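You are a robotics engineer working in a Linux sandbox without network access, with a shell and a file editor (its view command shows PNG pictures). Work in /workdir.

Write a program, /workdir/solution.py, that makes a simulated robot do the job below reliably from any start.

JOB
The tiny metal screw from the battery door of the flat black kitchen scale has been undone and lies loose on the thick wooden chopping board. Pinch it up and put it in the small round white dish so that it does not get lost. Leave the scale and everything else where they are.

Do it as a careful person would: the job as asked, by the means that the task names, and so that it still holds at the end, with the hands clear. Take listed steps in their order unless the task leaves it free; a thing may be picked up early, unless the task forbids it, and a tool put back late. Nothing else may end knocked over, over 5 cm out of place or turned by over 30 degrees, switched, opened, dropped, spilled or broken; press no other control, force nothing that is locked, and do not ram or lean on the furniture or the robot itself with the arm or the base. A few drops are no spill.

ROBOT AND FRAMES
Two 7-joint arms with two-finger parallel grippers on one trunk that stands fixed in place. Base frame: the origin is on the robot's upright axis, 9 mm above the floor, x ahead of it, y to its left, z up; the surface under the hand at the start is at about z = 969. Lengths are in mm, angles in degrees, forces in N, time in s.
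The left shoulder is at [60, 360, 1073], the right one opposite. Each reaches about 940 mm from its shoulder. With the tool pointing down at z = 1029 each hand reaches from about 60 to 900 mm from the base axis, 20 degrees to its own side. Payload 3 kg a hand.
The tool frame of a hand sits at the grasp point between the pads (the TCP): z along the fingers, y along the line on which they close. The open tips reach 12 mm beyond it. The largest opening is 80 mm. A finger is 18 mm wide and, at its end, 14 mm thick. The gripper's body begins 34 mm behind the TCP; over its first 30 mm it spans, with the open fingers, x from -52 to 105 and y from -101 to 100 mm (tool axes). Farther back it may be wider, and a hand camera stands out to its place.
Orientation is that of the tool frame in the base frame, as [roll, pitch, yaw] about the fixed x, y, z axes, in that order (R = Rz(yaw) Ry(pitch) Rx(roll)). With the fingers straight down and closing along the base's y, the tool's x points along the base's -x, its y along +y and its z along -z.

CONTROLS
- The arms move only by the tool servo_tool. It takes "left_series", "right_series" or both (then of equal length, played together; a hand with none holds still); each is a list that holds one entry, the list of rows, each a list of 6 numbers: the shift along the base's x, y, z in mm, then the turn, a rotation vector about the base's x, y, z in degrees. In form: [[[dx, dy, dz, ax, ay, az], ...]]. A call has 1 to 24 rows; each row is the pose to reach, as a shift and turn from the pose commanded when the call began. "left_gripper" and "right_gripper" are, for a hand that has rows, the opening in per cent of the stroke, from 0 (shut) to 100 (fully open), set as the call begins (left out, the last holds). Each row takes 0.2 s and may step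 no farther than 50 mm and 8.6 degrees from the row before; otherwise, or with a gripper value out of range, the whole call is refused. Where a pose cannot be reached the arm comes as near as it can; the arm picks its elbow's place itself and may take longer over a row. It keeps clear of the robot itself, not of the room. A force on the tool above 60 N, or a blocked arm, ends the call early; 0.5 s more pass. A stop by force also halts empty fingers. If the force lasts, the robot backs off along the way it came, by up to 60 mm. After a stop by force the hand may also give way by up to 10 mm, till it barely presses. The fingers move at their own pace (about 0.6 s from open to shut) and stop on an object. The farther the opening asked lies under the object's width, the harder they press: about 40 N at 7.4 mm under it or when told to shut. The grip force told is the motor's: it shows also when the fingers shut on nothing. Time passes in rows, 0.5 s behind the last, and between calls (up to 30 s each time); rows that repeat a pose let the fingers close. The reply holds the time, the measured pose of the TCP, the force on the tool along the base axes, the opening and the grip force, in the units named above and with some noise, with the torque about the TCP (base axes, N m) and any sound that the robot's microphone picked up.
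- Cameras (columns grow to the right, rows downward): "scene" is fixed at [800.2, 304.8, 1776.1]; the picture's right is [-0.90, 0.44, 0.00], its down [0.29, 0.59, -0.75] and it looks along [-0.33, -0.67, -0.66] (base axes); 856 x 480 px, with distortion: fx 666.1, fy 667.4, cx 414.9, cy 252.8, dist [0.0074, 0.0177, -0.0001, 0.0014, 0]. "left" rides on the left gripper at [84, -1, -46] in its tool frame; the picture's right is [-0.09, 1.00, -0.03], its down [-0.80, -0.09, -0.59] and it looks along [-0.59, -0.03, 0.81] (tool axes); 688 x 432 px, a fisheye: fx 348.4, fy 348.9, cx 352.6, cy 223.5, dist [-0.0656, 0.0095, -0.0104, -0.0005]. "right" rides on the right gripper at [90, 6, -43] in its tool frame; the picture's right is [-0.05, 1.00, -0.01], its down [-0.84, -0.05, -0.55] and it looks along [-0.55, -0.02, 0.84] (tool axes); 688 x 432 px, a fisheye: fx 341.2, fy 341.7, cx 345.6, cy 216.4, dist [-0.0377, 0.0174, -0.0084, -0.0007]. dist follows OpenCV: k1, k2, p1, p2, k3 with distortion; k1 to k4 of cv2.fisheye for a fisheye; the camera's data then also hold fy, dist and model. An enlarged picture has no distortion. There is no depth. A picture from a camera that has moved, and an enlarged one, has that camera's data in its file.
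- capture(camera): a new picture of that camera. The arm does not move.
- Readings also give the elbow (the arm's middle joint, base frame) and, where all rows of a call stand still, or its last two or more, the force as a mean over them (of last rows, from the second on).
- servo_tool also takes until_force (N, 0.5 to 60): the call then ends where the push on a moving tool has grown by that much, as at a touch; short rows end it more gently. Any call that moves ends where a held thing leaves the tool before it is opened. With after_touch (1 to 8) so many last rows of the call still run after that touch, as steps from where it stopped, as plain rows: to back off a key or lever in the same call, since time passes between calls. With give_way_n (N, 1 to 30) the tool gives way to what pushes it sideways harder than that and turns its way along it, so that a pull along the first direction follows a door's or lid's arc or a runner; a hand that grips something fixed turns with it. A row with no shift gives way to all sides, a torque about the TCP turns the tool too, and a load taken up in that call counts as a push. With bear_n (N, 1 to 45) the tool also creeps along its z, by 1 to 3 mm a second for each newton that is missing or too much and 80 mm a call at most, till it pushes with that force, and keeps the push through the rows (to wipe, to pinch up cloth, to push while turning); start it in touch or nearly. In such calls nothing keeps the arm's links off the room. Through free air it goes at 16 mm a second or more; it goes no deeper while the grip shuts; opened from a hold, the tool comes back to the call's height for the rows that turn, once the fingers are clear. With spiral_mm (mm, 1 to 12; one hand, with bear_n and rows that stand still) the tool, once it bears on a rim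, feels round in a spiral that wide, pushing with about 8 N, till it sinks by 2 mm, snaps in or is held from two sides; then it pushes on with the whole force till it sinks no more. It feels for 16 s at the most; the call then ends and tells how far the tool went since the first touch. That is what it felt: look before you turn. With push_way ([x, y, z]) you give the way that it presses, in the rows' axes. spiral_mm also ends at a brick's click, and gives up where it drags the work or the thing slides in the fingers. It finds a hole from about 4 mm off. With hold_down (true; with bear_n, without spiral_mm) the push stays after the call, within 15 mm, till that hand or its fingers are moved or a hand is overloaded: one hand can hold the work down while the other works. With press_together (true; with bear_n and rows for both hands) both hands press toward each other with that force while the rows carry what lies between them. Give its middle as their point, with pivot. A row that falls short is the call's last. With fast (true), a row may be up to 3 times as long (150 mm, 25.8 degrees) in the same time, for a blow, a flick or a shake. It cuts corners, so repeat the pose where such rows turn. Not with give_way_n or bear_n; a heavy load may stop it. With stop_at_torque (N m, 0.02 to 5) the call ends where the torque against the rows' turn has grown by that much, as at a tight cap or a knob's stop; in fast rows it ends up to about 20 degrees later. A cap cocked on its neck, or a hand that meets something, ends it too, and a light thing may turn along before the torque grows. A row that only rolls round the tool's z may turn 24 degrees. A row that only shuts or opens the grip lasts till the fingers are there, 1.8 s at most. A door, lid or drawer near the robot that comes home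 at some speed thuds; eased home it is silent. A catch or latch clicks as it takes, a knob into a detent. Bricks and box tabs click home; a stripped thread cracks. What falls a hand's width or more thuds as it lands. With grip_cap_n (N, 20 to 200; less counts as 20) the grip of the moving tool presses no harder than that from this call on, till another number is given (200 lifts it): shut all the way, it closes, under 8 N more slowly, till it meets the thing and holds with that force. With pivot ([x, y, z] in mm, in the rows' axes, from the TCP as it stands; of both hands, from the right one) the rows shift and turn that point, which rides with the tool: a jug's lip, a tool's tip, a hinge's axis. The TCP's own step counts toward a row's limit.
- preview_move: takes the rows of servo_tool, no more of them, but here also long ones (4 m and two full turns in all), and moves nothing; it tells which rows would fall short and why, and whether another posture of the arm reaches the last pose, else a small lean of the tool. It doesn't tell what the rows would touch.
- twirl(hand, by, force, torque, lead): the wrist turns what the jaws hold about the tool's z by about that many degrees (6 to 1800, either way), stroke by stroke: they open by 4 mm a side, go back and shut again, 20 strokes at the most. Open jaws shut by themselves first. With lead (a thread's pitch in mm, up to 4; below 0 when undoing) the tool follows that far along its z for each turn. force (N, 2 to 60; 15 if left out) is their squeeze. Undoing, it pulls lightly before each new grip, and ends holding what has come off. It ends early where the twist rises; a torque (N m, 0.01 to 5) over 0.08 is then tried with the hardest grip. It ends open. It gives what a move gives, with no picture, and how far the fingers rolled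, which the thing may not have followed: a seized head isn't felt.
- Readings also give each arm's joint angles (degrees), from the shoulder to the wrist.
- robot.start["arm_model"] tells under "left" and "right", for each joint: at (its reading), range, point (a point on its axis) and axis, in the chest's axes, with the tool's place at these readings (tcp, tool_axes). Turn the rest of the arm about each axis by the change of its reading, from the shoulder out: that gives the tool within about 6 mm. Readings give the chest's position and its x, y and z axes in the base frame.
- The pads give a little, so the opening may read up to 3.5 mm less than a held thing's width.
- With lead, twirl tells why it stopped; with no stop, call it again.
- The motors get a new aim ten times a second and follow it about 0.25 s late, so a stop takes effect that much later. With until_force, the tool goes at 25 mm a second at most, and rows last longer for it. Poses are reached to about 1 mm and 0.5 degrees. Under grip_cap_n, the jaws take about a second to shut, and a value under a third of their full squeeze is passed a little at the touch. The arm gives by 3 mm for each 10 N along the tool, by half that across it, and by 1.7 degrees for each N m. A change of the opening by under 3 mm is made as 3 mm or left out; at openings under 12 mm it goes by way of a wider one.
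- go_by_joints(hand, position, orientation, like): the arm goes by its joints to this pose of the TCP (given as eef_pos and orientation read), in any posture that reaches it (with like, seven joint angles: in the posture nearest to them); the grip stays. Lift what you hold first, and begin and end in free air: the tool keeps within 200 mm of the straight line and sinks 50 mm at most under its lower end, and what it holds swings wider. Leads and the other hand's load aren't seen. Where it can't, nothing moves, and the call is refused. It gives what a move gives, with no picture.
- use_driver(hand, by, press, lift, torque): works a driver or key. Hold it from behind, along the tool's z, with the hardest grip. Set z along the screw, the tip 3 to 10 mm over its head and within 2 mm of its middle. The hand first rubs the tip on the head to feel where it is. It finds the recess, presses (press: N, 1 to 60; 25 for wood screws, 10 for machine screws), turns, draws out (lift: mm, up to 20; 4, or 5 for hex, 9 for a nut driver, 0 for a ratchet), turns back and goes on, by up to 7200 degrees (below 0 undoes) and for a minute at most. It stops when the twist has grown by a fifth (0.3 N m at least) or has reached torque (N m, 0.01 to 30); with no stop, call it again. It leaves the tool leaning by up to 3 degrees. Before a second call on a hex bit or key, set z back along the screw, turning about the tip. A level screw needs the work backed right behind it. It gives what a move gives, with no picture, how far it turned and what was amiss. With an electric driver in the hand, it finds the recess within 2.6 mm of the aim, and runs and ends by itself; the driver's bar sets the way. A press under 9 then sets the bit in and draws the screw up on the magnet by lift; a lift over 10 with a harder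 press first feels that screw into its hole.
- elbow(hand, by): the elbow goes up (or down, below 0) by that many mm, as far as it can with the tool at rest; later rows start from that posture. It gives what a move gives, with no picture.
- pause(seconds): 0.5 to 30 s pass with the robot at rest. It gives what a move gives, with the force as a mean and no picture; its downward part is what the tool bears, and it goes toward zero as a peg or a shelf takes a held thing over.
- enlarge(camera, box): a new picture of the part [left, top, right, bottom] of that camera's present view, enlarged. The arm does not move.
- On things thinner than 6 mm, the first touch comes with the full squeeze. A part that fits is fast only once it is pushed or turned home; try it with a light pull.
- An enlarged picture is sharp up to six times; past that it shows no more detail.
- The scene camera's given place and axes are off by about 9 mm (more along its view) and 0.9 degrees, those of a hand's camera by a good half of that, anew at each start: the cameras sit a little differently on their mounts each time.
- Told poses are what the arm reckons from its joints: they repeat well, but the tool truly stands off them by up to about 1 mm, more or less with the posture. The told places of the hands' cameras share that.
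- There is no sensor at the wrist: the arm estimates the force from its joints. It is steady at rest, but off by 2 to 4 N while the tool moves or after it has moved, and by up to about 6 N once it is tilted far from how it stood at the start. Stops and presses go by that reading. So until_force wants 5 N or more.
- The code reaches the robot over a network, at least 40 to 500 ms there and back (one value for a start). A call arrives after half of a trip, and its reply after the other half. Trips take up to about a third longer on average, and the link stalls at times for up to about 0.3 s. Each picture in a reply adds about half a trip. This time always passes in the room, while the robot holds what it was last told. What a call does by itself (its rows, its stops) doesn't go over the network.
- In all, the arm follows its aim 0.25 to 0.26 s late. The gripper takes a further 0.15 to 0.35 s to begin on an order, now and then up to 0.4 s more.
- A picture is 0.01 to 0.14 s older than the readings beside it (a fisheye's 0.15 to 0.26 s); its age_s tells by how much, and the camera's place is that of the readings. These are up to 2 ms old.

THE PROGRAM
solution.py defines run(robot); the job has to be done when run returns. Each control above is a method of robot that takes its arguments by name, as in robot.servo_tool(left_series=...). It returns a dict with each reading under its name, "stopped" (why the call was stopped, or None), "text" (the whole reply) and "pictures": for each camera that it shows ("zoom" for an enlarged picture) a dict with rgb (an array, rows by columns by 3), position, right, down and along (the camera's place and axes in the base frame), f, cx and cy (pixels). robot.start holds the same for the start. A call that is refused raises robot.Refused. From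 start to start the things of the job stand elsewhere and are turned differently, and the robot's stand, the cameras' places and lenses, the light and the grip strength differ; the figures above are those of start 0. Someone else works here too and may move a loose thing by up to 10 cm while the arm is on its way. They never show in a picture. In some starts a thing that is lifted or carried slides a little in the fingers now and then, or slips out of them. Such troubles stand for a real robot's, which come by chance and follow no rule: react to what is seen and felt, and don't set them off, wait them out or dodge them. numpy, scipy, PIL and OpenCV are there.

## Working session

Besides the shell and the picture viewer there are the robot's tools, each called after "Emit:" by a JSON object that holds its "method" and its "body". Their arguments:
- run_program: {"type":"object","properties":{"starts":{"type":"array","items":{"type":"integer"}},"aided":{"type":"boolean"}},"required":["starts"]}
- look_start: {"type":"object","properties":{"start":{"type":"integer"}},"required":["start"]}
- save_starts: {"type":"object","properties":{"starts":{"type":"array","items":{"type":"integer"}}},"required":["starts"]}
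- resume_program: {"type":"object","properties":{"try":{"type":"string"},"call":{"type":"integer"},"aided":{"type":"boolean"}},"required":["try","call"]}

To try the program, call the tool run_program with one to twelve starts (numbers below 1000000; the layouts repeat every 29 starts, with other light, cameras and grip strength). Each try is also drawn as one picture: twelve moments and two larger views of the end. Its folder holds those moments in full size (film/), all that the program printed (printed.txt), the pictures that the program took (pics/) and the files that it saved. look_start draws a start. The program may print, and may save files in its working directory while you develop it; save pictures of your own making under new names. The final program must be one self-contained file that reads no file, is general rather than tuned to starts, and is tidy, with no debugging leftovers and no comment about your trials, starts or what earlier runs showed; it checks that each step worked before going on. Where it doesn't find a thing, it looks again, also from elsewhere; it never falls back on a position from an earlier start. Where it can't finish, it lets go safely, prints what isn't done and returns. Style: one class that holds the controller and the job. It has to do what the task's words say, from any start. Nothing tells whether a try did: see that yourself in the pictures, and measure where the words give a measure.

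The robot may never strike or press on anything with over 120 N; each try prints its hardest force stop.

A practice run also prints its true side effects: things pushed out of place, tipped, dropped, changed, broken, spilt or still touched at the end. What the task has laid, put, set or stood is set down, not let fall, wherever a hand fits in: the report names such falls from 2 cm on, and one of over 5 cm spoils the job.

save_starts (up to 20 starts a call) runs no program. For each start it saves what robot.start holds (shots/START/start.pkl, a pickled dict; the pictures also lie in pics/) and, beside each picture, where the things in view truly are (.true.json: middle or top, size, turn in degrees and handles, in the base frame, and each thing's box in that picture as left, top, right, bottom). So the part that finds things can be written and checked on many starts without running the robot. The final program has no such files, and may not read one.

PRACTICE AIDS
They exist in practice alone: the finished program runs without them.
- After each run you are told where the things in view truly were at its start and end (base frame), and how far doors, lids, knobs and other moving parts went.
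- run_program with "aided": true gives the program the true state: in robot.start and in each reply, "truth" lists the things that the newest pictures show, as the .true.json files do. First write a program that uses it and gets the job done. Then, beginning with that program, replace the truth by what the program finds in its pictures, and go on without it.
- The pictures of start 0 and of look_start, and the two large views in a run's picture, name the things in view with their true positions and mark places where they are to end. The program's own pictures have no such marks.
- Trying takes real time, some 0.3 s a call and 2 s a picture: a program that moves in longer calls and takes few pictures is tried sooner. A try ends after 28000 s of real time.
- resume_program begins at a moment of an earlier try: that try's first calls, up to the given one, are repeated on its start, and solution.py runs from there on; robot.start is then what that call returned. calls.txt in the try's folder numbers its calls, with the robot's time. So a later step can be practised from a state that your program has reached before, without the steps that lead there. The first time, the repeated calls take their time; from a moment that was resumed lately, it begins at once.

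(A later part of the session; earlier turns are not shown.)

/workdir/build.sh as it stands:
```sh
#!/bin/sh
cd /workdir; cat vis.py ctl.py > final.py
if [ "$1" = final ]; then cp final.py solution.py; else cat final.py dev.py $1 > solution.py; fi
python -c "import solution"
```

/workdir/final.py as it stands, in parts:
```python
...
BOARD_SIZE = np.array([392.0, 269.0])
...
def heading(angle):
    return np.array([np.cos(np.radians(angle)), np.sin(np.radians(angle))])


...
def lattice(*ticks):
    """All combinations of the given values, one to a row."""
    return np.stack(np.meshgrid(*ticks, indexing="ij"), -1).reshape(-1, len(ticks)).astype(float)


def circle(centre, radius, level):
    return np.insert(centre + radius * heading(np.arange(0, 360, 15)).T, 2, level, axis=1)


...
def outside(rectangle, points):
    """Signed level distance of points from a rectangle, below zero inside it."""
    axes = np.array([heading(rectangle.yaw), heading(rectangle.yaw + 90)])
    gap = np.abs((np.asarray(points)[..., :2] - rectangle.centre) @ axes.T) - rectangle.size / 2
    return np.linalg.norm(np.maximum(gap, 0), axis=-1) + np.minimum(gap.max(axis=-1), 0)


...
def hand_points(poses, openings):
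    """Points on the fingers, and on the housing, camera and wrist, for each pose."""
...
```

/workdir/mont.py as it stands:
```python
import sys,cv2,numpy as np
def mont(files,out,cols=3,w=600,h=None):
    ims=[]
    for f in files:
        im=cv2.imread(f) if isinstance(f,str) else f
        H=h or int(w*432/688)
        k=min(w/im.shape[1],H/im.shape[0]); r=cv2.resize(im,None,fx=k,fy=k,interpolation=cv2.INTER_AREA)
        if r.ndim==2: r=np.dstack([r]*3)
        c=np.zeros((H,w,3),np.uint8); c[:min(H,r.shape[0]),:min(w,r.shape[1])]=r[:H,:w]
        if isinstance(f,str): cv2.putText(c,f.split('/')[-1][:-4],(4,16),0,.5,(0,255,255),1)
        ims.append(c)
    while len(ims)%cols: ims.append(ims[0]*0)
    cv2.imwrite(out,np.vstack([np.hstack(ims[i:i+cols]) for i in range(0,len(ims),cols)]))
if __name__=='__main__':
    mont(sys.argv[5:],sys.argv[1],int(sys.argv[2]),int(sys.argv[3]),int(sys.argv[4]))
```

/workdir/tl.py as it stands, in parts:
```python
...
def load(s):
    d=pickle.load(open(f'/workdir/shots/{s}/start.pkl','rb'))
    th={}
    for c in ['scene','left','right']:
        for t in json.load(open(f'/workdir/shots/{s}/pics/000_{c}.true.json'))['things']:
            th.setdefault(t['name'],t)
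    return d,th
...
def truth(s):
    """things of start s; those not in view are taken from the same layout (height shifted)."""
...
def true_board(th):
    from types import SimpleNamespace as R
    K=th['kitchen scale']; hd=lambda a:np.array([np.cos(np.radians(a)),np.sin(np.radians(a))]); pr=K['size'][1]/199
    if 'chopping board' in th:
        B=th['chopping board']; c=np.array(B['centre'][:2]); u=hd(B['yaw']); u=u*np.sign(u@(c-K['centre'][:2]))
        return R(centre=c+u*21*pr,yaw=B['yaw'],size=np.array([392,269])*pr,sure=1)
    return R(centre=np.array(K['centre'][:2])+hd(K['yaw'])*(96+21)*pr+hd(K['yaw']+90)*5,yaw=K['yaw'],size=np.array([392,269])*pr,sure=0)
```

Emit:
{"method": "run_program", "body": {"starts": [71,72,74,78,81,84,86,90,64,65,67,68], "aided": true}}

```text
start 71: the program ran to its end; ended at 151 s after 74 calls; force stops 0; side effects: none; picture: runs/020_start71/film.png
truly, at the start (base frame, mm): screw middle [561.0, 331.0, 1016.0], turned 164.0 degrees; ramekin middle [713.0, 342.0, 1036.0], turned -64.0 degrees; kitchen scale middle [650.0, 168.0, 1022.0], turned 91.0 degrees; kitchen scale tare button middle [731.0, 220.0, 1032.0], slid to -0.0 (shut 0.0, open 2.0); chopping board middle [643.0, 268.0, 984.0], turned -89.0 degrees
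truly, at the end (base frame, mm): screw middle [711.0, 425.0, 1020.0], turned 125.0 degrees; ramekin middle [708.0, 423.0, 1036.0], turned -64.0 degrees; chopping board middle [643.0, 268.0, 984.0], turned -89.0 degrees; kitchen scale middle [650.0, 168.0, 1022.0], turned 91.0 degrees; kitchen scale tare button middle [731.0, 220.0, 1032.0], slid to -0.0 (shut 0.0, open 2.0)
truly, parts that move: kitchen scale tare button slides from 0 (shut) to 2 (open) mm: -0 at the start, -0 to -0 on the way, -0 at the end; toaster cancel button slides from 0 (shut) to 2 (open) mm: -0 at the start, -0 to -0 on the way, -0 at the end; microwave start button slides from 0 (shut) to 2 (open) mm: -0 at the start, -0 to -0 on the way, -0 at the end; microwave time dial turns from 0 (shut) to 240 (open) degrees: 0 at the start, 0 to 0 on the way, 0 at the end; toaster lever slides from 0 (shut) to 79 (open) mm: -0 at the start, -0 to -0 on the way, -0 at the end; microwave stop button slides from 0 (shut) to 2 (open) mm: -0 at the start, -0 to -0 on the way, -0 at the end; toaster browning dial turns from 0 (shut) to 250 (open) degrees: 100 at the start, 100 to 100 on the way, 100 at the end; salt mill button slides from 0 (shut) to 2 (open) mm: -0 at the start, -0 to -0 on the way, -0 at the end
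The screw lies in the dish.

start 72: the program ran to its end; ended at 141 s after 73 calls; force stops 0; side effects: none; picture: runs/020_start72/film.png
truly, at the start (base frame, mm): screw middle [628.0, 243.0, 1000.0], turned 99.0 degrees; ramekin middle [679.0, 347.0, 1019.0], turned -76.0 degrees; kitchen scale middle [699.0, 88.0, 1005.0], turned 84.0 degrees; microwave door middle [654.0, 762.0, 1080.0], turned to 0.0 degrees (shut 0.0, open 100.0); microwave stop button middle [796.0, 599.0, 1090.0], slid to -0.0 (shut 0.0, open 2.0); kitchen scale tare button middle [786.0, 130.0, 1016.0], slid to -0.0 (shut 0.0, open 2.0); chopping board middle [704.0, 189.0, 967.0], turned -96.0 degrees; microwave start button middle [825.0, 570.0, 1090.0], slid to -0.0 (shut 0.0, open 2.0); microwave time dial middle [804.0, 578.0, 1014.0], turned to 0.0 degrees (shut 0.0, open 240.0)
truly, at the end (base frame, mm): screw middle [679.0, 353.0, 1003.0], turned 150.0 degrees; ramekin middle [679.0, 347.0, 1019.0], turned -76.0 degrees; chopping board middle [704.0, 189.0, 967.0], turned -96.0 degrees; kitchen scale middle [699.0, 88.0, 1005.0], turned 84.0 degrees
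truly, parts that move: microwave door turns from 0 (shut) to 100 (open) degrees: 0 at the start, 0 to 0 on the way, 0 at the end; microwave stop button slides from 0 (shut) to 2 (open) mm: -0 at the start, -0 to -0 on the way, -0 at the end; kitchen scale tare button slides from 0 (shut) to 2 (open) mm: -0 at the start, -0 to -0 on the way, -0 at the end; microwave start button slides from 0 (shut) to 2 (open) mm: -0 at the start, -0 to -0 on the way, -0 at the end; microwave time dial turns from 0 (shut) to 240 (open) degrees: 0 at the start, 0 to 0 on the way, 0 at the end; toaster cancel button slides from 0 (shut) to 2 (open) mm: -0 at the start, -0 to -0 on the way, -0 at the end; toaster lever slides from 0 (shut) to 79 (open) mm: -0 at the start, -0 to -0 on the way, -0 at the end; toaster browning dial turns from 0 (shut) to 250 (open) degrees: 100 at the start, 100 to 100 on the way, 100 at the end
The screw lies in the dish.

start 74: the program ran to its end; ended at 131 s after 70 calls; force stops 0; side effects: none; picture: runs/020_start74/film.png
truly, at the start (base frame, mm): screw middle [646.0, 408.0, 1028.0], turned 176.0 degrees; ramekin middle [749.0, 414.0, 1048.0], turned 104.0 degrees
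truly, at the end (base frame, mm): screw middle [796.0, 499.0, 1032.0], turned -141.0 degrees; ramekin middle [781.0, 481.0, 1048.0], turned 105.0 degrees; chopping board middle [709.0, 321.0, 995.0], turned -92.0 degrees; kitchen scale middle [711.0, 218.0, 1034.0], turned 88.0 degrees; kitchen scale tare button middle [797.0, 267.0, 1044.0], slid to -0.0 (shut 0.0, open 2.0)
truly, parts that move: kitchen scale tare button slides from 0 (shut) to 2 (open) mm: -0 at the start, -0 to -0 on the way, -0 at the end; microwave start button slides from 0 (shut) to 2 (open) mm: -0 at the start, -0 to -0 on the way, -0 at the end; microwave time dial turns from 0 (shut) to 240 (open) degrees: 0 at the start, 0 to 0 on the way, 0 at the end; microwave stop button slides from 0 (shut) to 2 (open) mm: -0 at the start, -0 to -0 on the way, -0 at the end; toaster cancel button slides from 0 (shut) to 2 (open) mm: -0 at the start, -0 to -0 on the way, -0 at the end; toaster lever slides from 0 (shut) to 81 (open) mm: -0 at the start, -0 to -0 on the way, -0 at the end; toaster browning dial turns from 0 (shut) to 250 (open) degrees: 100 at the start, 100 to 100 on the way, 100 at the end; microwave door turns from 0 (shut) to 100 (open) degrees: 0 at the start, 0 to 0 on the way, 0 at the end
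Setback: stopped in row 12 (left hand): the held thing left the tool; the commanded pose is now the measured one
The screw lies in the dish.

start 78: the program ran to its end; ended at 122 s after 72 calls; force stops 0; side effects: none; picture: runs/020_start78/film.png
truly, at the start (base frame, mm): screw middle [563.0, 280.0, 1005.0], turned -111.0 degrees; ramekin middle [717.0, 358.0, 1025.0], turned 96.0 degrees; chopping board middle [631.0, 230.0, 973.0], turned -94.0 degrees; microwave door middle [634.0, 770.0, 1086.0], turned to 0.0 degrees (shut 0.0, open 100.0)
truly, at the end (base frame, mm): screw middle [714.0, 359.0, 1009.0], turned -92.0 degrees; ramekin middle [717.0, 358.0, 1025.0], turned 96.0 degrees; chopping board middle [631.0, 230.0, 973.0], turned -94.0 degrees; kitchen scale middle [630.0, 128.0, 1011.0], turned 86.0 degrees; kitchen scale tare button middle [715.0, 173.0, 1021.0], slid to -0.0 (shut 0.0, open 2.0)
truly, parts that move: microwave door turns from 0 (shut) to 100 (open) degrees: 0 at the start, 0 to 0 on the way, 0 at the end; kitchen scale tare button slides from 0 (shut) to 2 (open) mm: -0 at the start, -0 to -0 on the way, -0 at the end; microwave start button slides from 0 (shut) to 2 (open) mm: -0 at the start, -0 to -0 on the way, -0 at the end; microwave time dial turns from 0 (shut) to 240 (open) degrees: 0 at the start, 0 to 0 on the way, 0 at the end; microwave stop button slides from 0 (shut) to 2 (open) mm: -0 at the start, -0 to -0 on the way, -0 at the end; toaster cancel button slides from 0 (shut) to 2 (open) mm: -0 at the start, -0 to -0 on the way, -0 at the end; toaster lever slides from 0 (shut) to 80 (open) mm: -0 at the start, -0 to -0 on the way, -0 at the end; toaster browning dial turns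 from 0 (shut) to 250 (open) degrees: 100 at the start, 100 to 100 on the way, 100 at the end
The screw lies in the dish.

start 81: the program ran to its end; ended at 153 s after 75 calls; force stops 0; side effects: none; picture: runs/020_start81/film.png
truly, at the start (base frame, mm): screw middle [567.0, 291.0, 946.0], turned -74.0 degrees; ramekin middle [574.0, 378.0, 965.0], turned 15.0 degrees; kitchen scale middle [613.0, 117.0, 951.0], turned 82.0 degrees; kitchen scale tare button middle [696.0, 153.0, 961.0], slid to -0.0 (shut 0.0, open 2.0); chopping board middle [621.0, 210.0, 916.0], turned -98.0 degrees; microwave door middle [667.0, 720.0, 1021.0], turned to 0.0 degrees (shut 0.0, open 100.0)
truly, at the end (base frame, mm): screw middle [571.0, 376.0, 949.0], turned -28.0 degrees; ramekin middle [574.0, 378.0, 965.0], turned 15.0 degrees; chopping board middle [621.0, 210.0, 916.0], turned -98.0 degrees; kitchen scale middle [613.0, 117.0, 951.0], turned 82.0 degrees; kitchen scale tare button middle [696.0, 153.0, 961.0], slid to -0.0 (shut 0.0, open 2.0)
truly, parts that move: kitchen scale tare button slides from 0 (shut) to 2 (open) mm: -0 at the start, -0 to -0 on the way, -0 at the end; microwave door turns from 0 (shut) to 100 (open) degrees: 0 at the start, 0 to 0 on the way, 0 at the end; microwave stop button slides from 0 (shut) to 2 (open) mm: -0 at the start, -0 to -0 on the way, -0 at the end; microwave time dial turns from 0 (shut) to 240 (open) degrees: 0 at the start, 0 to 0 on the way, 0 at the end; microwave start button slides from 0 (shut) to 2 (open) mm: -0 at the start, -0 to -0 on the way, -0 at the end; toaster lever slides from 0 (shut) to 74 (open) mm: -0 at the start, -0 to -0 on the way, -0 at the end; toaster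 cancel button slides from 0 (shut) to 2 (open) mm: -0 at the start, -0 to -0 on the way, -0 at the end; toaster browning dial turns from 0 (shut) to 250 (open) degrees: 100 at the start, 100 to 100 on the way, 100 at the end
The screw lies in the dish.

start 84: the program ran to its end; ended at 121 s after 71 calls; force stops 0; side effects: none; picture: runs/020_start84/film.png
truly, at the start (base frame, mm): screw middle [581.0, 287.0, 900.0], turned -99.0 degrees; ramekin middle [561.0, 345.0, 917.0], turned 111.0 degrees; microwave stop button middle [693.0, 626.0, 979.0], slid to -0.0 (shut 0.0, open 2.0); microwave door middle [553.0, 757.0, 971.0], turned to 0.0 degrees (shut 0.0, open 100.0); microwave start button middle [721.0, 603.0, 979.0], slid to -0.0 (shut 0.0, open 2.0); kitchen scale middle [674.0, 160.0, 905.0], turned 100.0 degrees
truly, at the end (base frame, mm): screw middle [553.0, 344.0, 903.0], turned -91.0 degrees; ramekin middle [561.0, 345.0, 917.0], turned 111.0 degrees; chopping board middle [654.0, 248.0, 871.0], turned -80.0 degrees; kitchen scale middle [674.0, 160.0, 905.0], turned 100.0 degrees; kitchen scale tare button middle [738.0, 218.0, 914.0], slid to -0.0 (shut 0.0, open 2.0); microwave time dial middle [702.0, 608.0, 912.0], turned to 0.0 degrees (shut 0.0, open 240.0); microwave stop button middle [693.0, 626.0, 979.0], slid to -0.0 (shut 0.0, open 2.0); microwave start button middle [721.0, 603.0, 979.0], slid to -0.0 (shut 0.0, open 2.0); microwave door middle [553.0, 757.0, 971.0], turned to 0.0 degrees (shut 0.0, open 100.0)
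truly, parts that move: microwave stop button slides from 0 (shut) to 2 (open) mm: -0 at the start, -0 to -0 on the way, -0 at the end; microwave door turns from 0 (shut) to 100 (open) degrees: 0 at the start, 0 to 0 on the way, 0 at the end; microwave start button slides from 0 (shut) to 2 (open) mm: -0 at the start, -0 to -0 on the way, -0 at the end; kitchen scale tare button slides from 0 (shut) to 2 (open) mm: -0 at the start, -0 to -0 on the way, -0 at the end; microwave time dial turns from 0 (shut) to 240 (open) degrees: 0 at the start, 0 to 0 on the way, 0 at the end; toaster cancel button slides from 0 (shut) to 2 (open) mm: -0 at the start, -0 to -0 on the way, -0 at the end; toaster lever slides from 0 (shut) to 70 (open) mm: -0 at the start, -0 to -0 on the way, -0 at the end; pepper mill button slides from 0 (shut) to 2 (open) mm: -0 at the start, -0 to -0 on the way, -0 at the end
The screw lies in the dish.

start 86: the program ran to its end; ended at 124 s after 72 calls; force stops 0; side effects: none; picture: runs/020_start86/film.png
truly, at the start (base frame, mm): screw middle [632.0, 208.0, 904.0], turned 24.0 degrees; ramekin middle [753.0, 221.0, 922.0], turned -20.0 degrees; kitchen scale middle [674.0, 63.0, 909.0], turned 83.0 degrees; kitchen scale tare button middle [752.0, 99.0, 919.0], slid to -0.0 (shut 0.0, open 2.0); microwave stop button middle [771.0, 534.0, 985.0], slid to -0.0 (shut 0.0, open 2.0); microwave door middle [647.0, 683.0, 976.0], turned to 0.0 degrees (shut 0.0, open 100.0); microwave start button middle [797.0, 507.0, 985.0], slid to -0.0 (shut 0.0, open 2.0); chopping board middle [680.0, 155.0, 875.0], turned -97.0 degrees; microwave time dial middle [779.0, 516.0, 917.0], turned to 0.0 degrees (shut 0.0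, open 240.0); pepper mill button middle [999.0, 22.0, 1006.0], slid to -0.0 (shut 0.0, open 2.0); speaker middle [755.0, 760.0, 1119.0], turned -46.0 degrees; kitchen roll middle [928.0, 147.0, 962.0], turned -57.0 degrees; speaker stand middle [783.0, 742.0, 1154.0], turned -46.0 degrees
truly, at the end (base frame, mm): screw middle [754.0, 222.0, 908.0], turned 79.0 degrees; ramekin middle [753.0, 221.0, 922.0], turned -20.0 degrees; chopping board middle [680.0, 155.0, 875.0], turned -97.0 degrees; kitchen scale middle [674.0, 63.0, 909.0], turned 83.0 degrees; kitchen scale tare button middle [752.0, 99.0, 919.0], slid to -0.0 (shut 0.0, open 2.0); oven mode dial middle [483.0, -145.0, 753.0], turned to 0.0 degrees (shut 0.0, open 270.0)
truly, parts that move: kitchen scale tare button slides from 0 (shut) to 2 (open) mm: -0 at the start, -0 to -0 on the way, -0 at the end; microwave stop button slides from 0 (shut) to 2 (open) mm: -0 at the start, -0 to -0 on the way, -0 at the end; microwave door turns from 0 (shut) to 100 (open) degrees: 0 at the start, 0 to 0 on the way, 0 at the end; microwave start button slides from 0 (shut) to 2 (open) mm: -0 at the start, -0 to -0 on the way, -0 at the end; microwave time dial turns from 0 (shut) to 240 (open) degrees: 0 at the start, 0 to 0 on the way, 0 at the end; pepper mill button slides from 0 (shut) to 2 (open) mm: -0 at the start, -0 to -0 on the way, -0 at the end; oven mode dial turns from 0 (shut) to 270 (open) degrees: 0 at the start, 0 to 0 on the way, 0 at the end; toaster cancel button slides from 0 (shut) to 2 (open) mm: -0 at the start, -0 to -0 on the way, -0 at the end
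The screw lies in the dish.

start 90: the program ran to its end; ended at 141 s after 75 calls; force stops 0; side effects: none; picture: runs/020_start90/film.png
truly, at the start (base frame, mm): screw middle [349.0, 289.0, 1038.0], turned -58.0 degrees; ramekin middle [482.0, 297.0, 1058.0], turned 48.0 degrees; microwave stop button middle [470.0, 538.0, 1130.0], slid to -0.0 (shut 0.0, open 2.0); microwave start button middle [503.0, 511.0, 1130.0], slid to -0.0 (shut 0.0, open 2.0); kitchen scale middle [420.0, 113.0, 1044.0], turned 90.0 degrees; microwave time dial middle [481.0, 518.0, 1052.0], turned to 0.0 degrees (shut 0.0, open 240.0); kitchen scale tare button middle [504.0, 164.0, 1054.0], slid to -0.0 (shut 0.0, open 2.0); microwave door middle [310.0, 691.0, 1120.0], turned to 0.0 degrees (shut 0.0, open 100.0); speaker stand middle [457.0, 775.0, 1323.0], turned -40.0 degrees; speaker middle [422.0, 792.0, 1283.0], turned -40.0 degrees; chopping board middle [415.0, 216.0, 1005.0], turned -90.0 degrees
truly, at the end (base frame, mm): screw middle [477.0, 298.0, 1042.0], turned -100.0 degrees; ramekin middle [482.0, 297.0, 1058.0], turned 48.0 degrees; chopping board middle [415.0, 216.0, 1005.0], turned -90.0 degrees; kitchen scale tare button middle [504.0, 164.0, 1054.0], slid to -0.0 (shut 0.0, open 2.0); kitchen scale middle [420.0, 113.0, 1044.0], turned 90.0 degrees; microwave start button middle [503.0, 511.0, 1130.0], slid to -0.0 (shut 0.0, open 2.0); microwave time dial middle [481.0, 518.0, 1052.0], turned to 0.0 degrees (shut 0.0, open 240.0); microwave stop button middle [470.0, 538.0, 1130.0], slid to -0.0 (shut 0.0, open 2.0); toaster cancel button middle [698.0, 255.0, 1016.0], slid to -0.0 (shut 0.0, open 2.0); toaster lever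 middle [730.0, 351.0, 1111.0], slid to -0.0 (shut 0.0, open 81.0); toaster middle [731.0, 384.0, 1077.0], turned 0.0 degrees; microwave door middle [310.0, 691.0, 1120.0], turned to 0.0 degrees (shut 0.0, open 100.0); toaster browning dial middle [762.0, 250.0, 1016.0], turned to 100.0 degrees (shut 0.0, open 250.0); kitchen roll middle [762.0, 154.0, 1104.0], turned -31.0 degrees; kitchen roll stand middle [762.0, 154.0, 1134.0], turned -31.0 degrees
truly, parts that move: microwave stop button slides from 0 (shut) to 2 (open) mm: -0 at the start, -0 to -0 on the way, -0 at the end; microwave start button slides from 0 (shut) to 2 (open) mm: -0 at the start, -0 to -0 on the way, -0 at the end; microwave time dial turns from 0 (shut) to 240 (open) degrees: 0 at the start, 0 to 0 on the way, 0 at the end; kitchen scale tare button slides from 0 (shut) to 2 (open) mm: -0 at the start, -0 to -0 on the way, -0 at the end; microwave door turns from 0 (shut) to 100 (open) degrees: 0 at the start, 0 to 0 on the way, 0 at the end; toaster cancel button slides from 0 (shut) to 2 (open) mm: -0 at the start, -0 to -0 on the way, -0 at the end; toaster lever slides from 0 (shut) to 81 (open) mm: -0 at the start, -0 to -0 on the way, -0 at the end; toaster browning dial turns from 0 (shut) to 250 (open) degrees: 100 at the start, 100 to 100 on the way, 100 at the end
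The screw lies in the dish.

start 64: the program ran to its end; ended at 134 s after 70 calls; force stops 0; side effects: none; picture: runs/020_start64/film.png
truly, at the start (base frame, mm): screw middle [679.0, -153.0, 909.0], turned -174.0 degrees; ramekin middle [759.0, -216.0, 927.0], turned -155.0 degrees; kitchen scale middle [619.0, -309.0, 915.0], turned 52.0 degrees; kitchen scale tare button middle [706.0, -320.0, 924.0], slid to -0.0 (shut 0.0, open 2.0)
truly, at the end (base frame, mm): screw middle [761.0, -216.0, 913.0], turned 86.0 degrees; ramekin middle [759.0, -216.0, 927.0], turned -155.0 degrees; kitchen scale middle [619.0, -309.0, 915.0], turned 52.0 degrees; oven mode dial middle [341.0, -450.0, 757.0], turned to 0.0 degrees (shut 0.0, open 270.0); chopping board middle [672.0, -235.0, 880.0], turned -128.0 degrees; kitchen scale tare button middle [706.0, -320.0, 924.0], slid to -0.0 (shut 0.0, open 2.0)
truly, parts that move: kitchen scale tare button slides from 0 (shut) to 2 (open) mm: -0 at the start, -0 to -0 on the way, -0 at the end; oven mode dial turns from 0 (shut) to 270 (open) degrees: 0 at the start, 0 to 0 on the way, 0 at the end; microwave start button slides from 0 (shut) to 2 (open) mm: -0 at the start, -0 to -0 on the way, -0 at the end; microwave time dial turns from 0 (shut) to 240 (open) degrees: 0 at the start, 0 to 0 on the way, 0 at the end; microwave stop button slides from 0 (shut) to 2 (open) mm: -0 at the start, -0 to -0 on the way, -0 at the end; toaster cancel button slides from 0 (shut) to 2 (open) mm: -0 at the start, -0 to -0 on the way, -0 at the end; toaster lever slides from 0 (shut) to 71 (open) mm: -0 at the start, -0 to -0 on the way, -0 at the end; toaster browning dial turns from 0 (shut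) to 250 (open) degrees: 100 at the start, 100 to 100 on the way, 100 at the end
The screw lies in the dish.

start 65: the program ran to its end; ended at 132 s after 75 calls; force stops 0; side effects: none; picture: runs/020_start65/film.png
truly, at the start (base frame, mm): screw middle [571.0, 255.0, 927.0], turned 142.0 degrees; ramekin middle [742.0, 314.0, 945.0], turned 76.0 degrees; kitchen scale middle [660.0, 119.0, 932.0], turned 91.0 degrees; kitchen scale tare button middle [734.0, 167.0, 942.0], slid to -0.0 (shut 0.0, open 2.0)
truly, at the end (base frame, mm): screw middle [743.0, 313.0, 930.0], turned 87.0 degrees; ramekin middle [742.0, 314.0, 945.0], turned 76.0 degrees; chopping board middle [653.0, 211.0, 897.0], turned -89.0 degrees; kitchen scale middle [660.0, 119.0, 932.0], turned 91.0 degrees; kitchen scale tare button middle [734.0, 167.0, 942.0], slid to -0.0 (shut 0.0, open 2.0); microwave stop button middle [698.0, 604.0, 1009.0], slid to -0.0 (shut 0.0, open 2.0); microwave time dial middle [708.0, 587.0, 939.0], turned to 0.0 degrees (shut 0.0, open 240.0); microwave start button middle [728.0, 581.0, 1009.0], slid to -0.0 (shut 0.0, open 2.0); microwave door middle [552.0, 738.0, 1000.0], turned to 0.0 degrees (shut 0.0, open 100.0)
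truly, parts that move: kitchen scale tare button slides from 0 (shut) to 2 (open) mm: -0 at the start, -0 to -0 on the way, -0 at the end; microwave stop button slides from 0 (shut) to 2 (open) mm: -0 at the start, -0 to -0 on the way, -0 at the end; microwave time dial turns from 0 (shut) to 240 (open) degrees: 0 at the start, 0 to 0 on the way, 0 at the end; microwave start button slides from 0 (shut) to 2 (open) mm: -0 at the start, -0 to -0 on the way, -0 at the end; microwave door turns from 0 (shut) to 100 (open) degrees: 0 at the start, 0 to 0 on the way, 0 at the end; toaster cancel button slides from 0 (shut) to 2 (open) mm: -0 at the start, -0 to -0 on the way, -0 at the end; toaster lever slides from 0 (shut) to 72 (open) mm: -0 at the start, -0 to -0 on the way, -0 at the end; toaster browning dial turns from 0 (shut) to 250 (open) degrees: 100 at the start, 100 to 100 on the way, 100 at the end
The screw lies in the dish.

start 67: the program ran to its end; ended at 129 s after 69 calls; force stops 0; side effects: none; picture: runs/020_start67/film.png
truly, at the start (base frame, mm): screw middle [605.0, 263.0, 934.0], turned -118.0 degrees; ramekin middle [649.0, 369.0, 953.0], turned -104.0 degrees; kitchen scale middle [667.0, 91.0, 939.0], turned 84.0 degrees; microwave door middle [648.0, 684.0, 1009.0], turned to 0.0 degrees (shut 0.0, open 100.0); kitchen scale tare button middle [749.0, 129.0, 949.0], slid to -0.0 (shut 0.0, open 2.0); microwave stop button middle [782.0, 532.0, 1018.0], slid to -0.0 (shut 0.0, open 2.0); chopping board middle [673.0, 185.0, 904.0], turned -96.0 degrees
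truly, at the end (base frame, mm): screw middle [647.0, 367.0, 938.0], turned -15.0 degrees; ramekin middle [649.0, 369.0, 953.0], turned -104.0 degrees; chopping board middle [673.0, 185.0, 904.0], turned -96.0 degrees; kitchen scale middle [667.0, 91.0, 939.0], turned 84.0 degrees; microwave door middle [648.0, 684.0, 1009.0], turned to 0.0 degrees (shut 0.0, open 100.0); microwave stop button middle [782.0, 532.0, 1018.0], slid to -0.0 (shut 0.0, open 2.0)
truly, parts that move: microwave door turns from 0 (shut) to 100 (open) degrees: 0 at the start, 0 to 0 on the way, 0 at the end; kitchen scale tare button slides from 0 (shut) to 2 (open) mm: -0 at the start, -0 to -0 on the way, -0 at the end; microwave stop button slides from 0 (shut) to 2 (open) mm: -0 at the start, -0 to -0 on the way, -0 at the end; microwave start button slides from 0 (shut) to 2 (open) mm: -0 at the start, -0 to -0 on the way, -0 at the end; microwave time dial turns from 0 (shut) to 240 (open) degrees: 0 at the start, 0 to 0 on the way, 0 at the end; toaster cancel button slides from 0 (shut) to 2 (open) mm: -0 at the start, -0 to -0 on the way, -0 at the end; toaster lever slides from 0 (shut) to 74 (open) mm: -0 at the start, -0 to -0 on the way, -0 at the end; toaster browning dial turns from 0 (shut) to 250 (open) degrees: 100 at the start, 100 to 100 on the way, 100 at the end
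The screw lies in the dish.

start 68: the program ran to its end; ended at 122 s after 70 calls; force stops 0; side effects: none; picture: runs/020_start68/film.png
truly, at the start (base frame, mm): screw middle [611.0, -286.0, 920.0], turned 57.0 degrees; ramekin middle [678.0, -196.0, 938.0], turned 126.0 degrees; kitchen scale middle [577.0, -444.0, 925.0], turned 50.0 degrees; kitchen scale tare button middle [663.0, -456.0, 934.0], slid to -0.0 (shut 0.0, open 2.0); chopping board middle [631.0, -370.0, 891.0], turned -130.0 degrees
truly, at the end (base frame, mm): screw middle [678.0, -196.0, 923.0], turned 121.0 degrees; ramekin middle [678.0, -196.0, 938.0], turned 126.0 degrees; kitchen scale middle [577.0, -444.0, 925.0], turned 50.0 degrees; chopping board middle [631.0, -370.0, 891.0], turned -130.0 degrees; oven mode dial middle [277.0, -479.0, 767.0], turned to 0.0 degrees (shut 0.0, open 270.0); kitchen scale tare button middle [663.0, -456.0, 934.0], slid to -0.0 (shut 0.0, open 2.0)
truly, parts that move: kitchen scale tare button slides from 0 (shut) to 2 (open) mm: -0 at the start, -0 to -0 on the way, -0 at the end; oven mode dial turns from 0 (shut) to 270 (open) degrees: 0 at the start, 0 to 0 on the way, 0 at the end; microwave start button slides from 0 (shut) to 2 (open) mm: -0 at the start, -0 to -0 on the way, -0 at the end; microwave time dial turns from 0 (shut) to 240 (open) degrees: 0 at the start, 0 to 0 on the way, 0 at the end; microwave stop button slides from 0 (shut) to 2 (open) mm: -0 at the start, -0 to -0 on the way, -0 at the end; microwave door turns from 0 (shut) to 100 (open) degrees: 0 at the start, 0 to 0 on the way, 0 at the end; toaster lever slides from 0 (shut) to 72 (open) mm: -0 at the start, -0 to -0 on the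 way, -0 at the end; toaster browning dial turns from 0 (shut) to 250 (open) degrees: 100 at the start, 100 to 100 on the way, 100 at the end
The screw lies in the dish.
```

```bash
cd /workdir && cat > fm.py <<'EOF'
"""fm.py runs...: largest pose error / force on free moves, foot finds, dish misses."""
import sys,re,numpy as np
for r in sys.argv[1:]:
    T=open(r+'/txt.txt').read().split('\n')
    M=[(np.abs(eval(m[1])).max(),np.linalg.norm(eval(m[2]))) for l in T if 'TOUCH' not in l for m in [re.search(r'err (\[.*?\]) F(\[.*?\])',l)] if m]
    E=[np.hypot(*(np.array(eval(m[1])[:2])-eval(m[2])[:2])) for l in T for m in [re.match(r'dish True \S+ (\[.*?\]).*TRUE (\[.*?\])',l)] if m]
    print(r[5:],'err %.1f F %.1f'%tuple(np.max(M,0)),'dishmiss',sum(l.startswith('dish False') for l in T),'maxerr %.0f'%max(E),[l for l in T if l.startswith(('!! FOOT','in dish'))],[l[6:10] for l in T if l.startswith('lower')])
EOF
python fm.py runs/020_*; ./build.sh final
```

```text
020_start64 err 0.8 F 4.0 dishmiss 0 maxerr 7 ['in dish False', '!! FOOT None', 'in dish True'] ['1.23', '0.48']
020_start65 err 1.1 F 3.7 dishmiss 5 maxerr 6 ['in dish False', '!! FOOT None', 'in dish True'] ['1.40', '0.10']
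020_start67 err 1.0 F 2.7 dishmiss 1 maxerr 4 ['in dish False', '!! FOOT None', 'in dish True'] ['1.18', '-0.0']
020_start68 err 0.7 F 5.6 dishmiss 3 maxerr 1 ['in dish True', '!! FOOT None', 'in dish True'] ['1.45', '-0.1']
020_start71 err 0.7 F 2.5 dishmiss 4 maxerr 5 ['in dish False', '!! FOOT None', 'in dish True'] ['1.44', '1.89']
020_start72 err 1.1 F 2.7 dishmiss 1 maxerr 9 ['in dish False', '!! FOOT None', 'in dish True'] ['1.82', '0.08']
020_start74 err 3.6 F 8.9 dishmiss 1 maxerr 5 ['in dish False', '!! FOOT None', 'in dish True'] ['0.55']
020_start78 err 1.1 F 3.4 dishmiss 2 maxerr 3 ['in dish False', '!! FOOT None', 'in dish True'] ['1.43', '-0.4']
020_start81 err 0.8 F 2.4 dishmiss 3 maxerr 4 ['in dish False', '!! FOOT None', 'in dish True'] ['1.34', '0.18']
020_start84 err 0.8 F 3.3 dishmiss 2 maxerr 6 ['in dish False', '!! FOOT None', 'in dish True'] ['1.04', '0.15']
020_start86 err 1.0 F 3.8 dishmiss 2 maxerr 9 ['in dish False', '!! FOOT None', 'in dish True'] ['1.71', '0.06']
020_start90 err 0.7 F 2.3 dishmiss 1 maxerr 2 ['in dish False', '!! FOOT None', 'in dish True'] ['0.67', '-0.1']
```

```bash
cd /workdir && cmp final.py solution.py; grep -n -B4 -m1 "in dish True" runs/020_start68/txt.txt | cut -c1-200; n=$(grep -n -m1 "in dish True" runs/020_start68/txt.txt | cut -d: -f1); k=$(head -$n runs/020_start68/txt.txt | grep -c "^dish"); echo view $k; ls runs/020_start68/pics/*.png | grep -v /000_ | sed -n "${k}p"; python - <<'EOF'
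import re,numpy as np
for i,l in enumerate(open('/workdir/runs/020_start74/txt.txt')):
    m=re.search(r'err (\[.*?\]) F(\[.*?\])',l)
    if m and 'TOUCH' not in l and (np.abs(eval(m[1])).max()>1.2 or np.linalg.norm(eval(m[2]))>4.5): print(i,l.strip())
EOF
```

```text
32-dish True 0.64 [679.0, -195.8, 957.5, 39.5] level 914.2 doubt 14.0 p 0.963 TRUE [678.0, -196.0, 938.0] 126.0
33-screws [] TRUE [611.0, -286.0, 920.0] 57.0
34-  t47.7 move [691.7, -168.6, 993.1, 65.1, 0.0, 0.0] err [0.3, 0.5, 0.4, 0.0, -0.0, -0.1] F[0.9, -1.9, -0.3] o80.0  
35-dish True 0.62 [677.7, -195.0, 957.9, 39.4] level 914.7 doubt 14.0 p 0.961 TRUE [678.0, -196.0, 938.0] 126.0
36:in dish True
view 11
runs/020_start68/pics/029_right.png
49 t76.7 move [792.9, 529.0, 1111.4, -104.8, 5.8, 1.3] err [0.2, -3.4, 1.8, -0.6, 0.2, 1.1] F[-1.4, -8.7, -1.3] o80.0
51 t80.9 move [754.4, 523.5, 1111.4, -44.1, 0.0, 0.0] err [-0.5, 3.6, -2.2, 0.6, 0.8, -0.8] F[0.0, -2.3, -2.6] o80.0
```

View /workdir/runs/020_start68/pics/029_right.png

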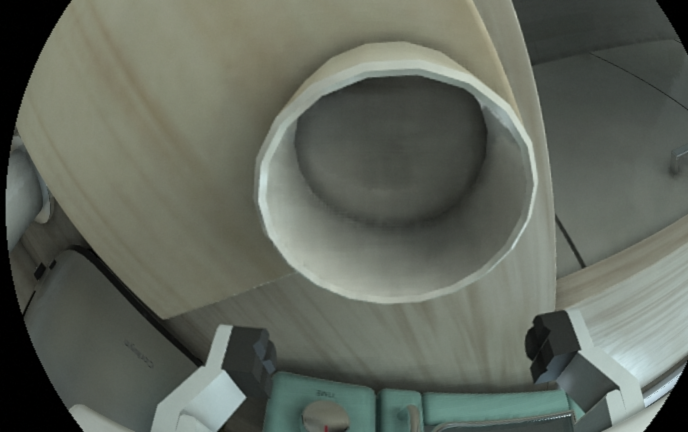

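```bash
cd /workdir && ls runs/020_start74/film | tr '\n' ' '; sed -n 44,56p runs/020_start74/txt.txt | cut -c1-170; grep -m1 survey runs/020_start74/txt.txt; k=$(head -51 runs/020_start74/txt.txt | grep -c "^dish"); echo $k; ls runs/020_start74/pics/*.png | xargs -n1 basename | tr '\n' ' '
```

```text
00_0s.png 01_11s.png 02_25s.png 03_31s.png 04_46s.png 05_61s.png 06_77s.png 07_88s.png 08_103s.png 09_109s.png 10_123s.png 11_131s.png   t65.4 move [791.8, 508.8, 1111.3, 68.0, 5.9, 1.0] err [0.2, -0.2, 0.1, 0.1, 0.1, 0.3] F[0.0, 0.0, -2.1] o80.0  
dish True 0.60 [780.5, 480.8, 1071.7, 43.9] level 1023.5 doubt 14.0 p 1.071 TRUE [781.0, 481.0, 1048.0] 105.0
screws [] TRUE [644.0, 408.0, 1027.0] 176.0
in dish False
  t73.5 move [824.0, 505.4, 1111.3, -120.5, 11.8, 2.2] err [0.1, -0.6, 0.6, 0.0, 0.2, -0.1] F[-1.2, -2.5, 0.2] o80.0  
dish True 0.74 [780.1, 480.6, 1071.8, 43.9] level 1023.6 doubt 14.0 p 1.071 TRUE [781.0, 481.0, 1048.0] 105.0
  t76.7 move [792.9, 529.0, 1111.4, -104.8, 5.8, 1.3] err [0.2, -3.4, 1.8, -0.6, 0.2, 1.1] F[-1.4, -8.7, -1.3] o80.0  
dish True 0.75 [780.1, 480.6, 1071.8, 43.9] level 1023.6 doubt 14.0 p 1.071 TRUE [781.0, 481.0, 1048.0] 105.0
  t80.9 move [754.4, 523.5, 1111.4, -44.1, 0.0, 0.0] err [-0.5, 3.6, -2.2, 0.6, 0.8, -0.8] F[0.0, -2.3, -2.6] o80.0  
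dish True 0.64 [780.0, 480.6, 1071.8, 43.9] level 1023.6 doubt 14.0 p 1.071 TRUE [781.0, 481.0, 1048.0] 105.0
  t84.3 move [731.3, 492.1, 1111.4, -13.3, 0.0, 0.0] err [-0.1, -0.0, -0.0, 0.2, 0.2, 0.1] F[-1.1, -0.6, -1.3] o80.0  
dish True 0.58 [779.7, 480.7, 1071.7, 43.9] level 1023.6 doubt 14.0 p 1.070 TRUE [781.0, 481.0, 1048.0] 105.0
  t88.2 move [737.5, 453.9, 1111.3, 32.4, 0.0, 0.0] err [0.3, -0.4, -0.1, 0.2, 0.2, 0.2] F[0.1, -0.5, -3.5] o80.0  
survey left board [712.4, 337.4] 88.5 scale [729.5, 211.2] mount [1.6, -0.5, 8.6, 0.4, -0.0, -0.3]
17
000_left.png 000_right.png 000_scene.png 004_left.png 005_zoom.png 009_left.png 012_left.png 015_left.png 017_left.png 018_left.png 021_left.png 024_left.png 026_left.png 029_left.png 031_left.png 034_left.png 036_left.png 039_left.png 041_left.png 045_left.png 046_zoom.png 049_left.png 050_zoom.png 052_left.png 053_zoom.png 056_left.png 057_zoom.png 060_left.png 061_zoom.png 063_left.png 064_zoom.png 067_left.png 068_zoom.png 070_left.png 071_zoom.png 074_left.png 087_left.png 
```

```bash
cd /workdir && cat runs/020_start68/pics/029_right.json | tr -d ' \n' | cut -c1-700; echo; grep -m1 survey runs/020_start68/txt.txt; python mont.py v/a.png 2 640 400 runs/020_start74/film/06_77s.png runs/020_start74/pics/049_left.png
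```

```text
{"position":[633.0,-222.6,1037.6],"right":[-0.3703,0.9287,-0.0228],"down":[0.7533,0.3145,0.5777],"along":[0.5437,0.1967,-0.8159],"f":358.1,"cx":363.3,"cy":207.3,"fy":358.7,"dist":[-0.089,0.0109,-0.0072,0.0003],"model":"fisheye","age_s":0.231}

survey right board [634.9, -354.1] 49.5 scale [582.4, -448.6] mount [5.2, -0.1, -0.9, -0.2, 0.0, 0.1]
```

View /workdir/v/a.png

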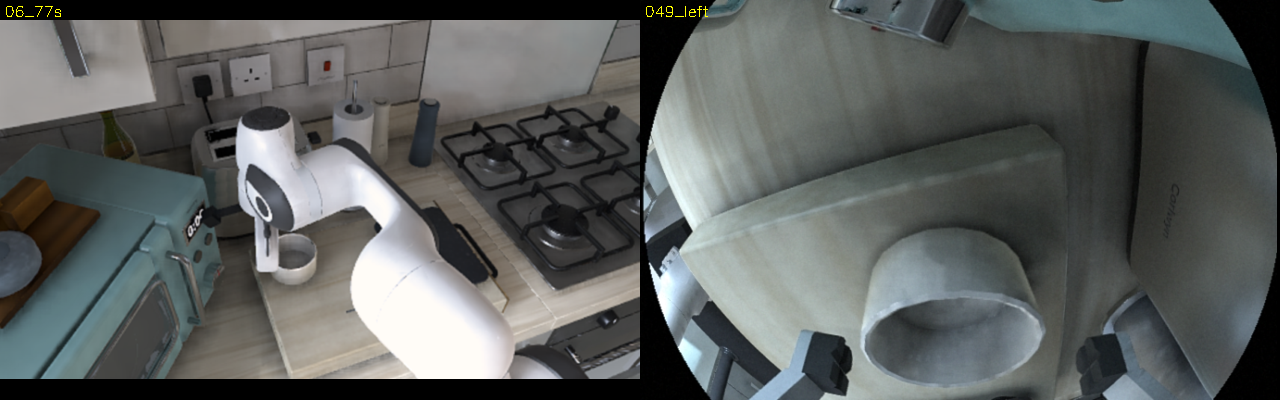

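```bash
cd /workdir && export OMP_NUM_THREADS=1 OPENBLAS_NUM_THREADS=1 && cat > t15.py <<'EOF'
import pickle,glob,re; from final import *; from tl import *
A={}
def walk(o):
    if isinstance(o,dict):
        if 'truth' in o: yield from o['truth']
    elif isinstance(o,(list,tuple)):
        for x in o: yield from walk(x)
for r in sorted(glob.glob('runs/*/log.pkl')):
    s=int(re.search(r'start(\d+)',r)[1])%29
    try: L=pickle.load(open(r,'rb'))
    except Exception: continue
    for t in walk(L):
        if 'size' in t: A.setdefault(s,{}).setdefault(t['name'],t)
for s in range(29):
    for n,t in truth(s).items():
        if 'size' in t: A.setdefault(s,{}).setdefault(n,t)
pickle.dump(A,open('things.pkl','wb'))
for s in range(29):
    th=A[s]; B=true_board(th); lv=th['ramekin']['foot_top_z'][0]; o=[]
    for n,t in th.items():
        if t['foot_top_z'][1]<lv+55 or t['foot_top_z'][0]>lv+300: continue
        ax=np.array([heading(t['yaw']),heading(t['yaw']+90)]); k=np.linspace(-.5,.5,21)
        P=np.array(t['centre'][:2])+(lattice(k,k)*t['size'][:2])@ax
        if 'roll' in n or 'mill' in n: P=circle(np.array(t['centre'][:2]),min(t['size'][:2])/2,0)
        o.append((round(outside(B,P).min()),n[:14]))
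    print(s,sorted(o)[:2],end='; ')
EOF
python t15.py; python - <<'EOF'
import re,glob,sys
sys.path.insert(0,'/workdir')
from final import *
R=[]
for r in sorted(glob.glob('/workdir/runs/0[12][0-9]_*/txt.txt')):
    if r[14:17] not in('012','017','019','020'): continue
    T=open(r).read(); m=re.search(r'survey \w+ board (\[.*?\]) (\S+)',T); p=float(re.findall(r' p ([\d.]+)',T)[-1])
    B=Record(centre=np.array(eval(m[1])),yaw=float(m[2]),size=BOARD_SIZE*p); P=np.array([eval(x) for x in re.findall(r' move (\[.*?\])',T[m.end():])]); gate=P[-1]
    f=heading(B.yaw+90); f*=np.sign(f@(gate[:2]-B.centre)); free=Record(centre=B.centre+150*f,yaw=B.yaw,size=B.size+[0,300])
    R.append((r[14:17],round(outside(free,list(hand_points(P[:-1],10.))[1]).max())))
print(); print('normal',sorted(x for k,x in R if k!='020')); print('tour',sorted(x for k,x in R if k=='020'))
EOF
```

```text
0 [(82, 'toaster'), (98, 'kitchen roll s')]; 1 [(52, 'toaster'), (65, 'microwave')]; 2 [(98, 'microwave'), (153, 'toaster')]; 3 [(40, 'microwave'), (82, 'toaster')]; 4 [(120, 'microwave'), (135, 'toaster')]; 5 [(16, 'microwave'), (79, 'toaster')]; 6 [(97, 'microwave'), (147, 'toaster')]; 7 [(76, 'toaster'), (144, 'kitchen roll s')]; 8 [(26, 'microwave'), (78, 'toaster')]; 9 [(100, 'microwave'), (100, 'toaster')]; 10 [(67, 'kitchen roll s'), (74, 'toaster')]; 11 [(41, 'kitchen roll s'), (56, 'kitchen roll')]; 12 [(37, 'toaster'), (48, 'kitchen roll s')]; 13 [(111, 'kitchen roll s'), (121, 'toaster')]; 14 [(71, 'kitchen roll s'), (76, 'toaster')]; 15 [(79, 'toaster'), (81, 'kitchen roll s')]; 16 [(42, 'microwave'), (76, 'kitchen roll s')]; 17 [(110, 'kitchen roll')]; 18 [(123, 'microwave'), (126, 'kitchen roll s')]; 19 [(92, 'microwave'), (104, 'toaster')]; 20 [(143, 'kitchen roll s'), (152, 'toaster')];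 21 [(167, 'toaster'), (193, 'kitchen roll s')]; 22 [(80, 'toaster'), (83, 'kitchen roll s')]; 23 [(131, 'microwave'), (154, 'toaster')]; 24 [(48, 'microwave'), (79, 'toaster')]; 25 [(38, 'microwave'), (61, 'toaster')]; 26 [(55, 'kitchen roll s'), (70, 'kitchen roll')]; 27 [(94, 'microwave'), (147, 'toaster')]; 28 [(68, 'toaster'), (70, 'kitchen roll s')]; 
normal [-16, -6, -5, 4, 10, 10, 10, 14, 17, 17, 20, 23, 23, 26, 32, 37, 39, 45, 46, 47, 57, 59, 63, 64]
tour [54, 66, 78, 89, 95, 96, 97, 97, 100, 105, 118, 135]
```

```bash
cd /workdir && export OMP_NUM_THREADS=1 OPENBLAS_NUM_THREADS=1 && python - <<'EOF'
import pickle; from final import *
from tl import truth
A=pickle.load(open('things.pkl','rb'))
for n in('microwave','toaster','kitchen roll','kitchen roll stand'): print({k:A[16][n][k] for k in('name','centre','size','yaw','foot_top_z')})
t=A[16]['microwave']; R=Record(centre=np.array(t['centre'][:2]),yaw=t['yaw'],size=np.array(t['size'][:2]))
b=list(hand_points(np.array([[792.9,529,1111.4,-104.8,5.8,1.3]]),80.))[1][0]; print('contact pose',outside(R,b).min())
th=truth(3); t=A[3]['microwave']; ax=np.array([heading(t['yaw']),heading(t['yaw']+90)]); print(t['size'],t['yaw'])
for n in th:
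    if n.startswith('microwave '): print(n,(ax@(np.array(th[n]['centre'][:2])-t['centre'][:2])).round(),{k:v for k,v in th[n].items() if 'handle' in k})
EOF
```

```text
{'name': 'microwave', 'centre': [763.0, 880.0, 1103.0], 'size': [486.0, 342.0, 275.0], 'yaw': -41.0, 'foot_top_z': [965.0, 1240.0]}
{'name': 'toaster', 'centre': [1028.0, 483.0, 1067.0], 'size': [181.0, 256.0, 202.0], 'yaw': -2.0, 'foot_top_z': [965.0, 1168.0]}
{'name': 'kitchen roll', 'centre': [986.0, 268.0, 1094.0], 'size': [85.0, 83.0, 240.0], 'yaw': -102.0, 'foot_top_z': [974.0, 1214.0]}
{'name': 'kitchen roll stand', 'centre': [986.0, 268.0, 1124.0], 'size': [117.0, 117.0, 318.0], 'yaw': -102.0, 'foot_top_z': [965.0, 1283.0]}
contact pose -22.85630065926526
[486.0, 342.0, 275.0] -40.0
microwave stop button [ 163. -173.] {'handles': [[468.0, 536.0, 1130.0]]}
microwave start button [ 206. -172.] {'handles': [[501.0, 509.0, 1130.0]]}
microwave door [ -58. -158.] {'handles': [[400.0, 559.0, 1119.0]]}
microwave time dial [ 184. -181.] {'handles': [[479.0, 516.0, 1052.0]]}
```

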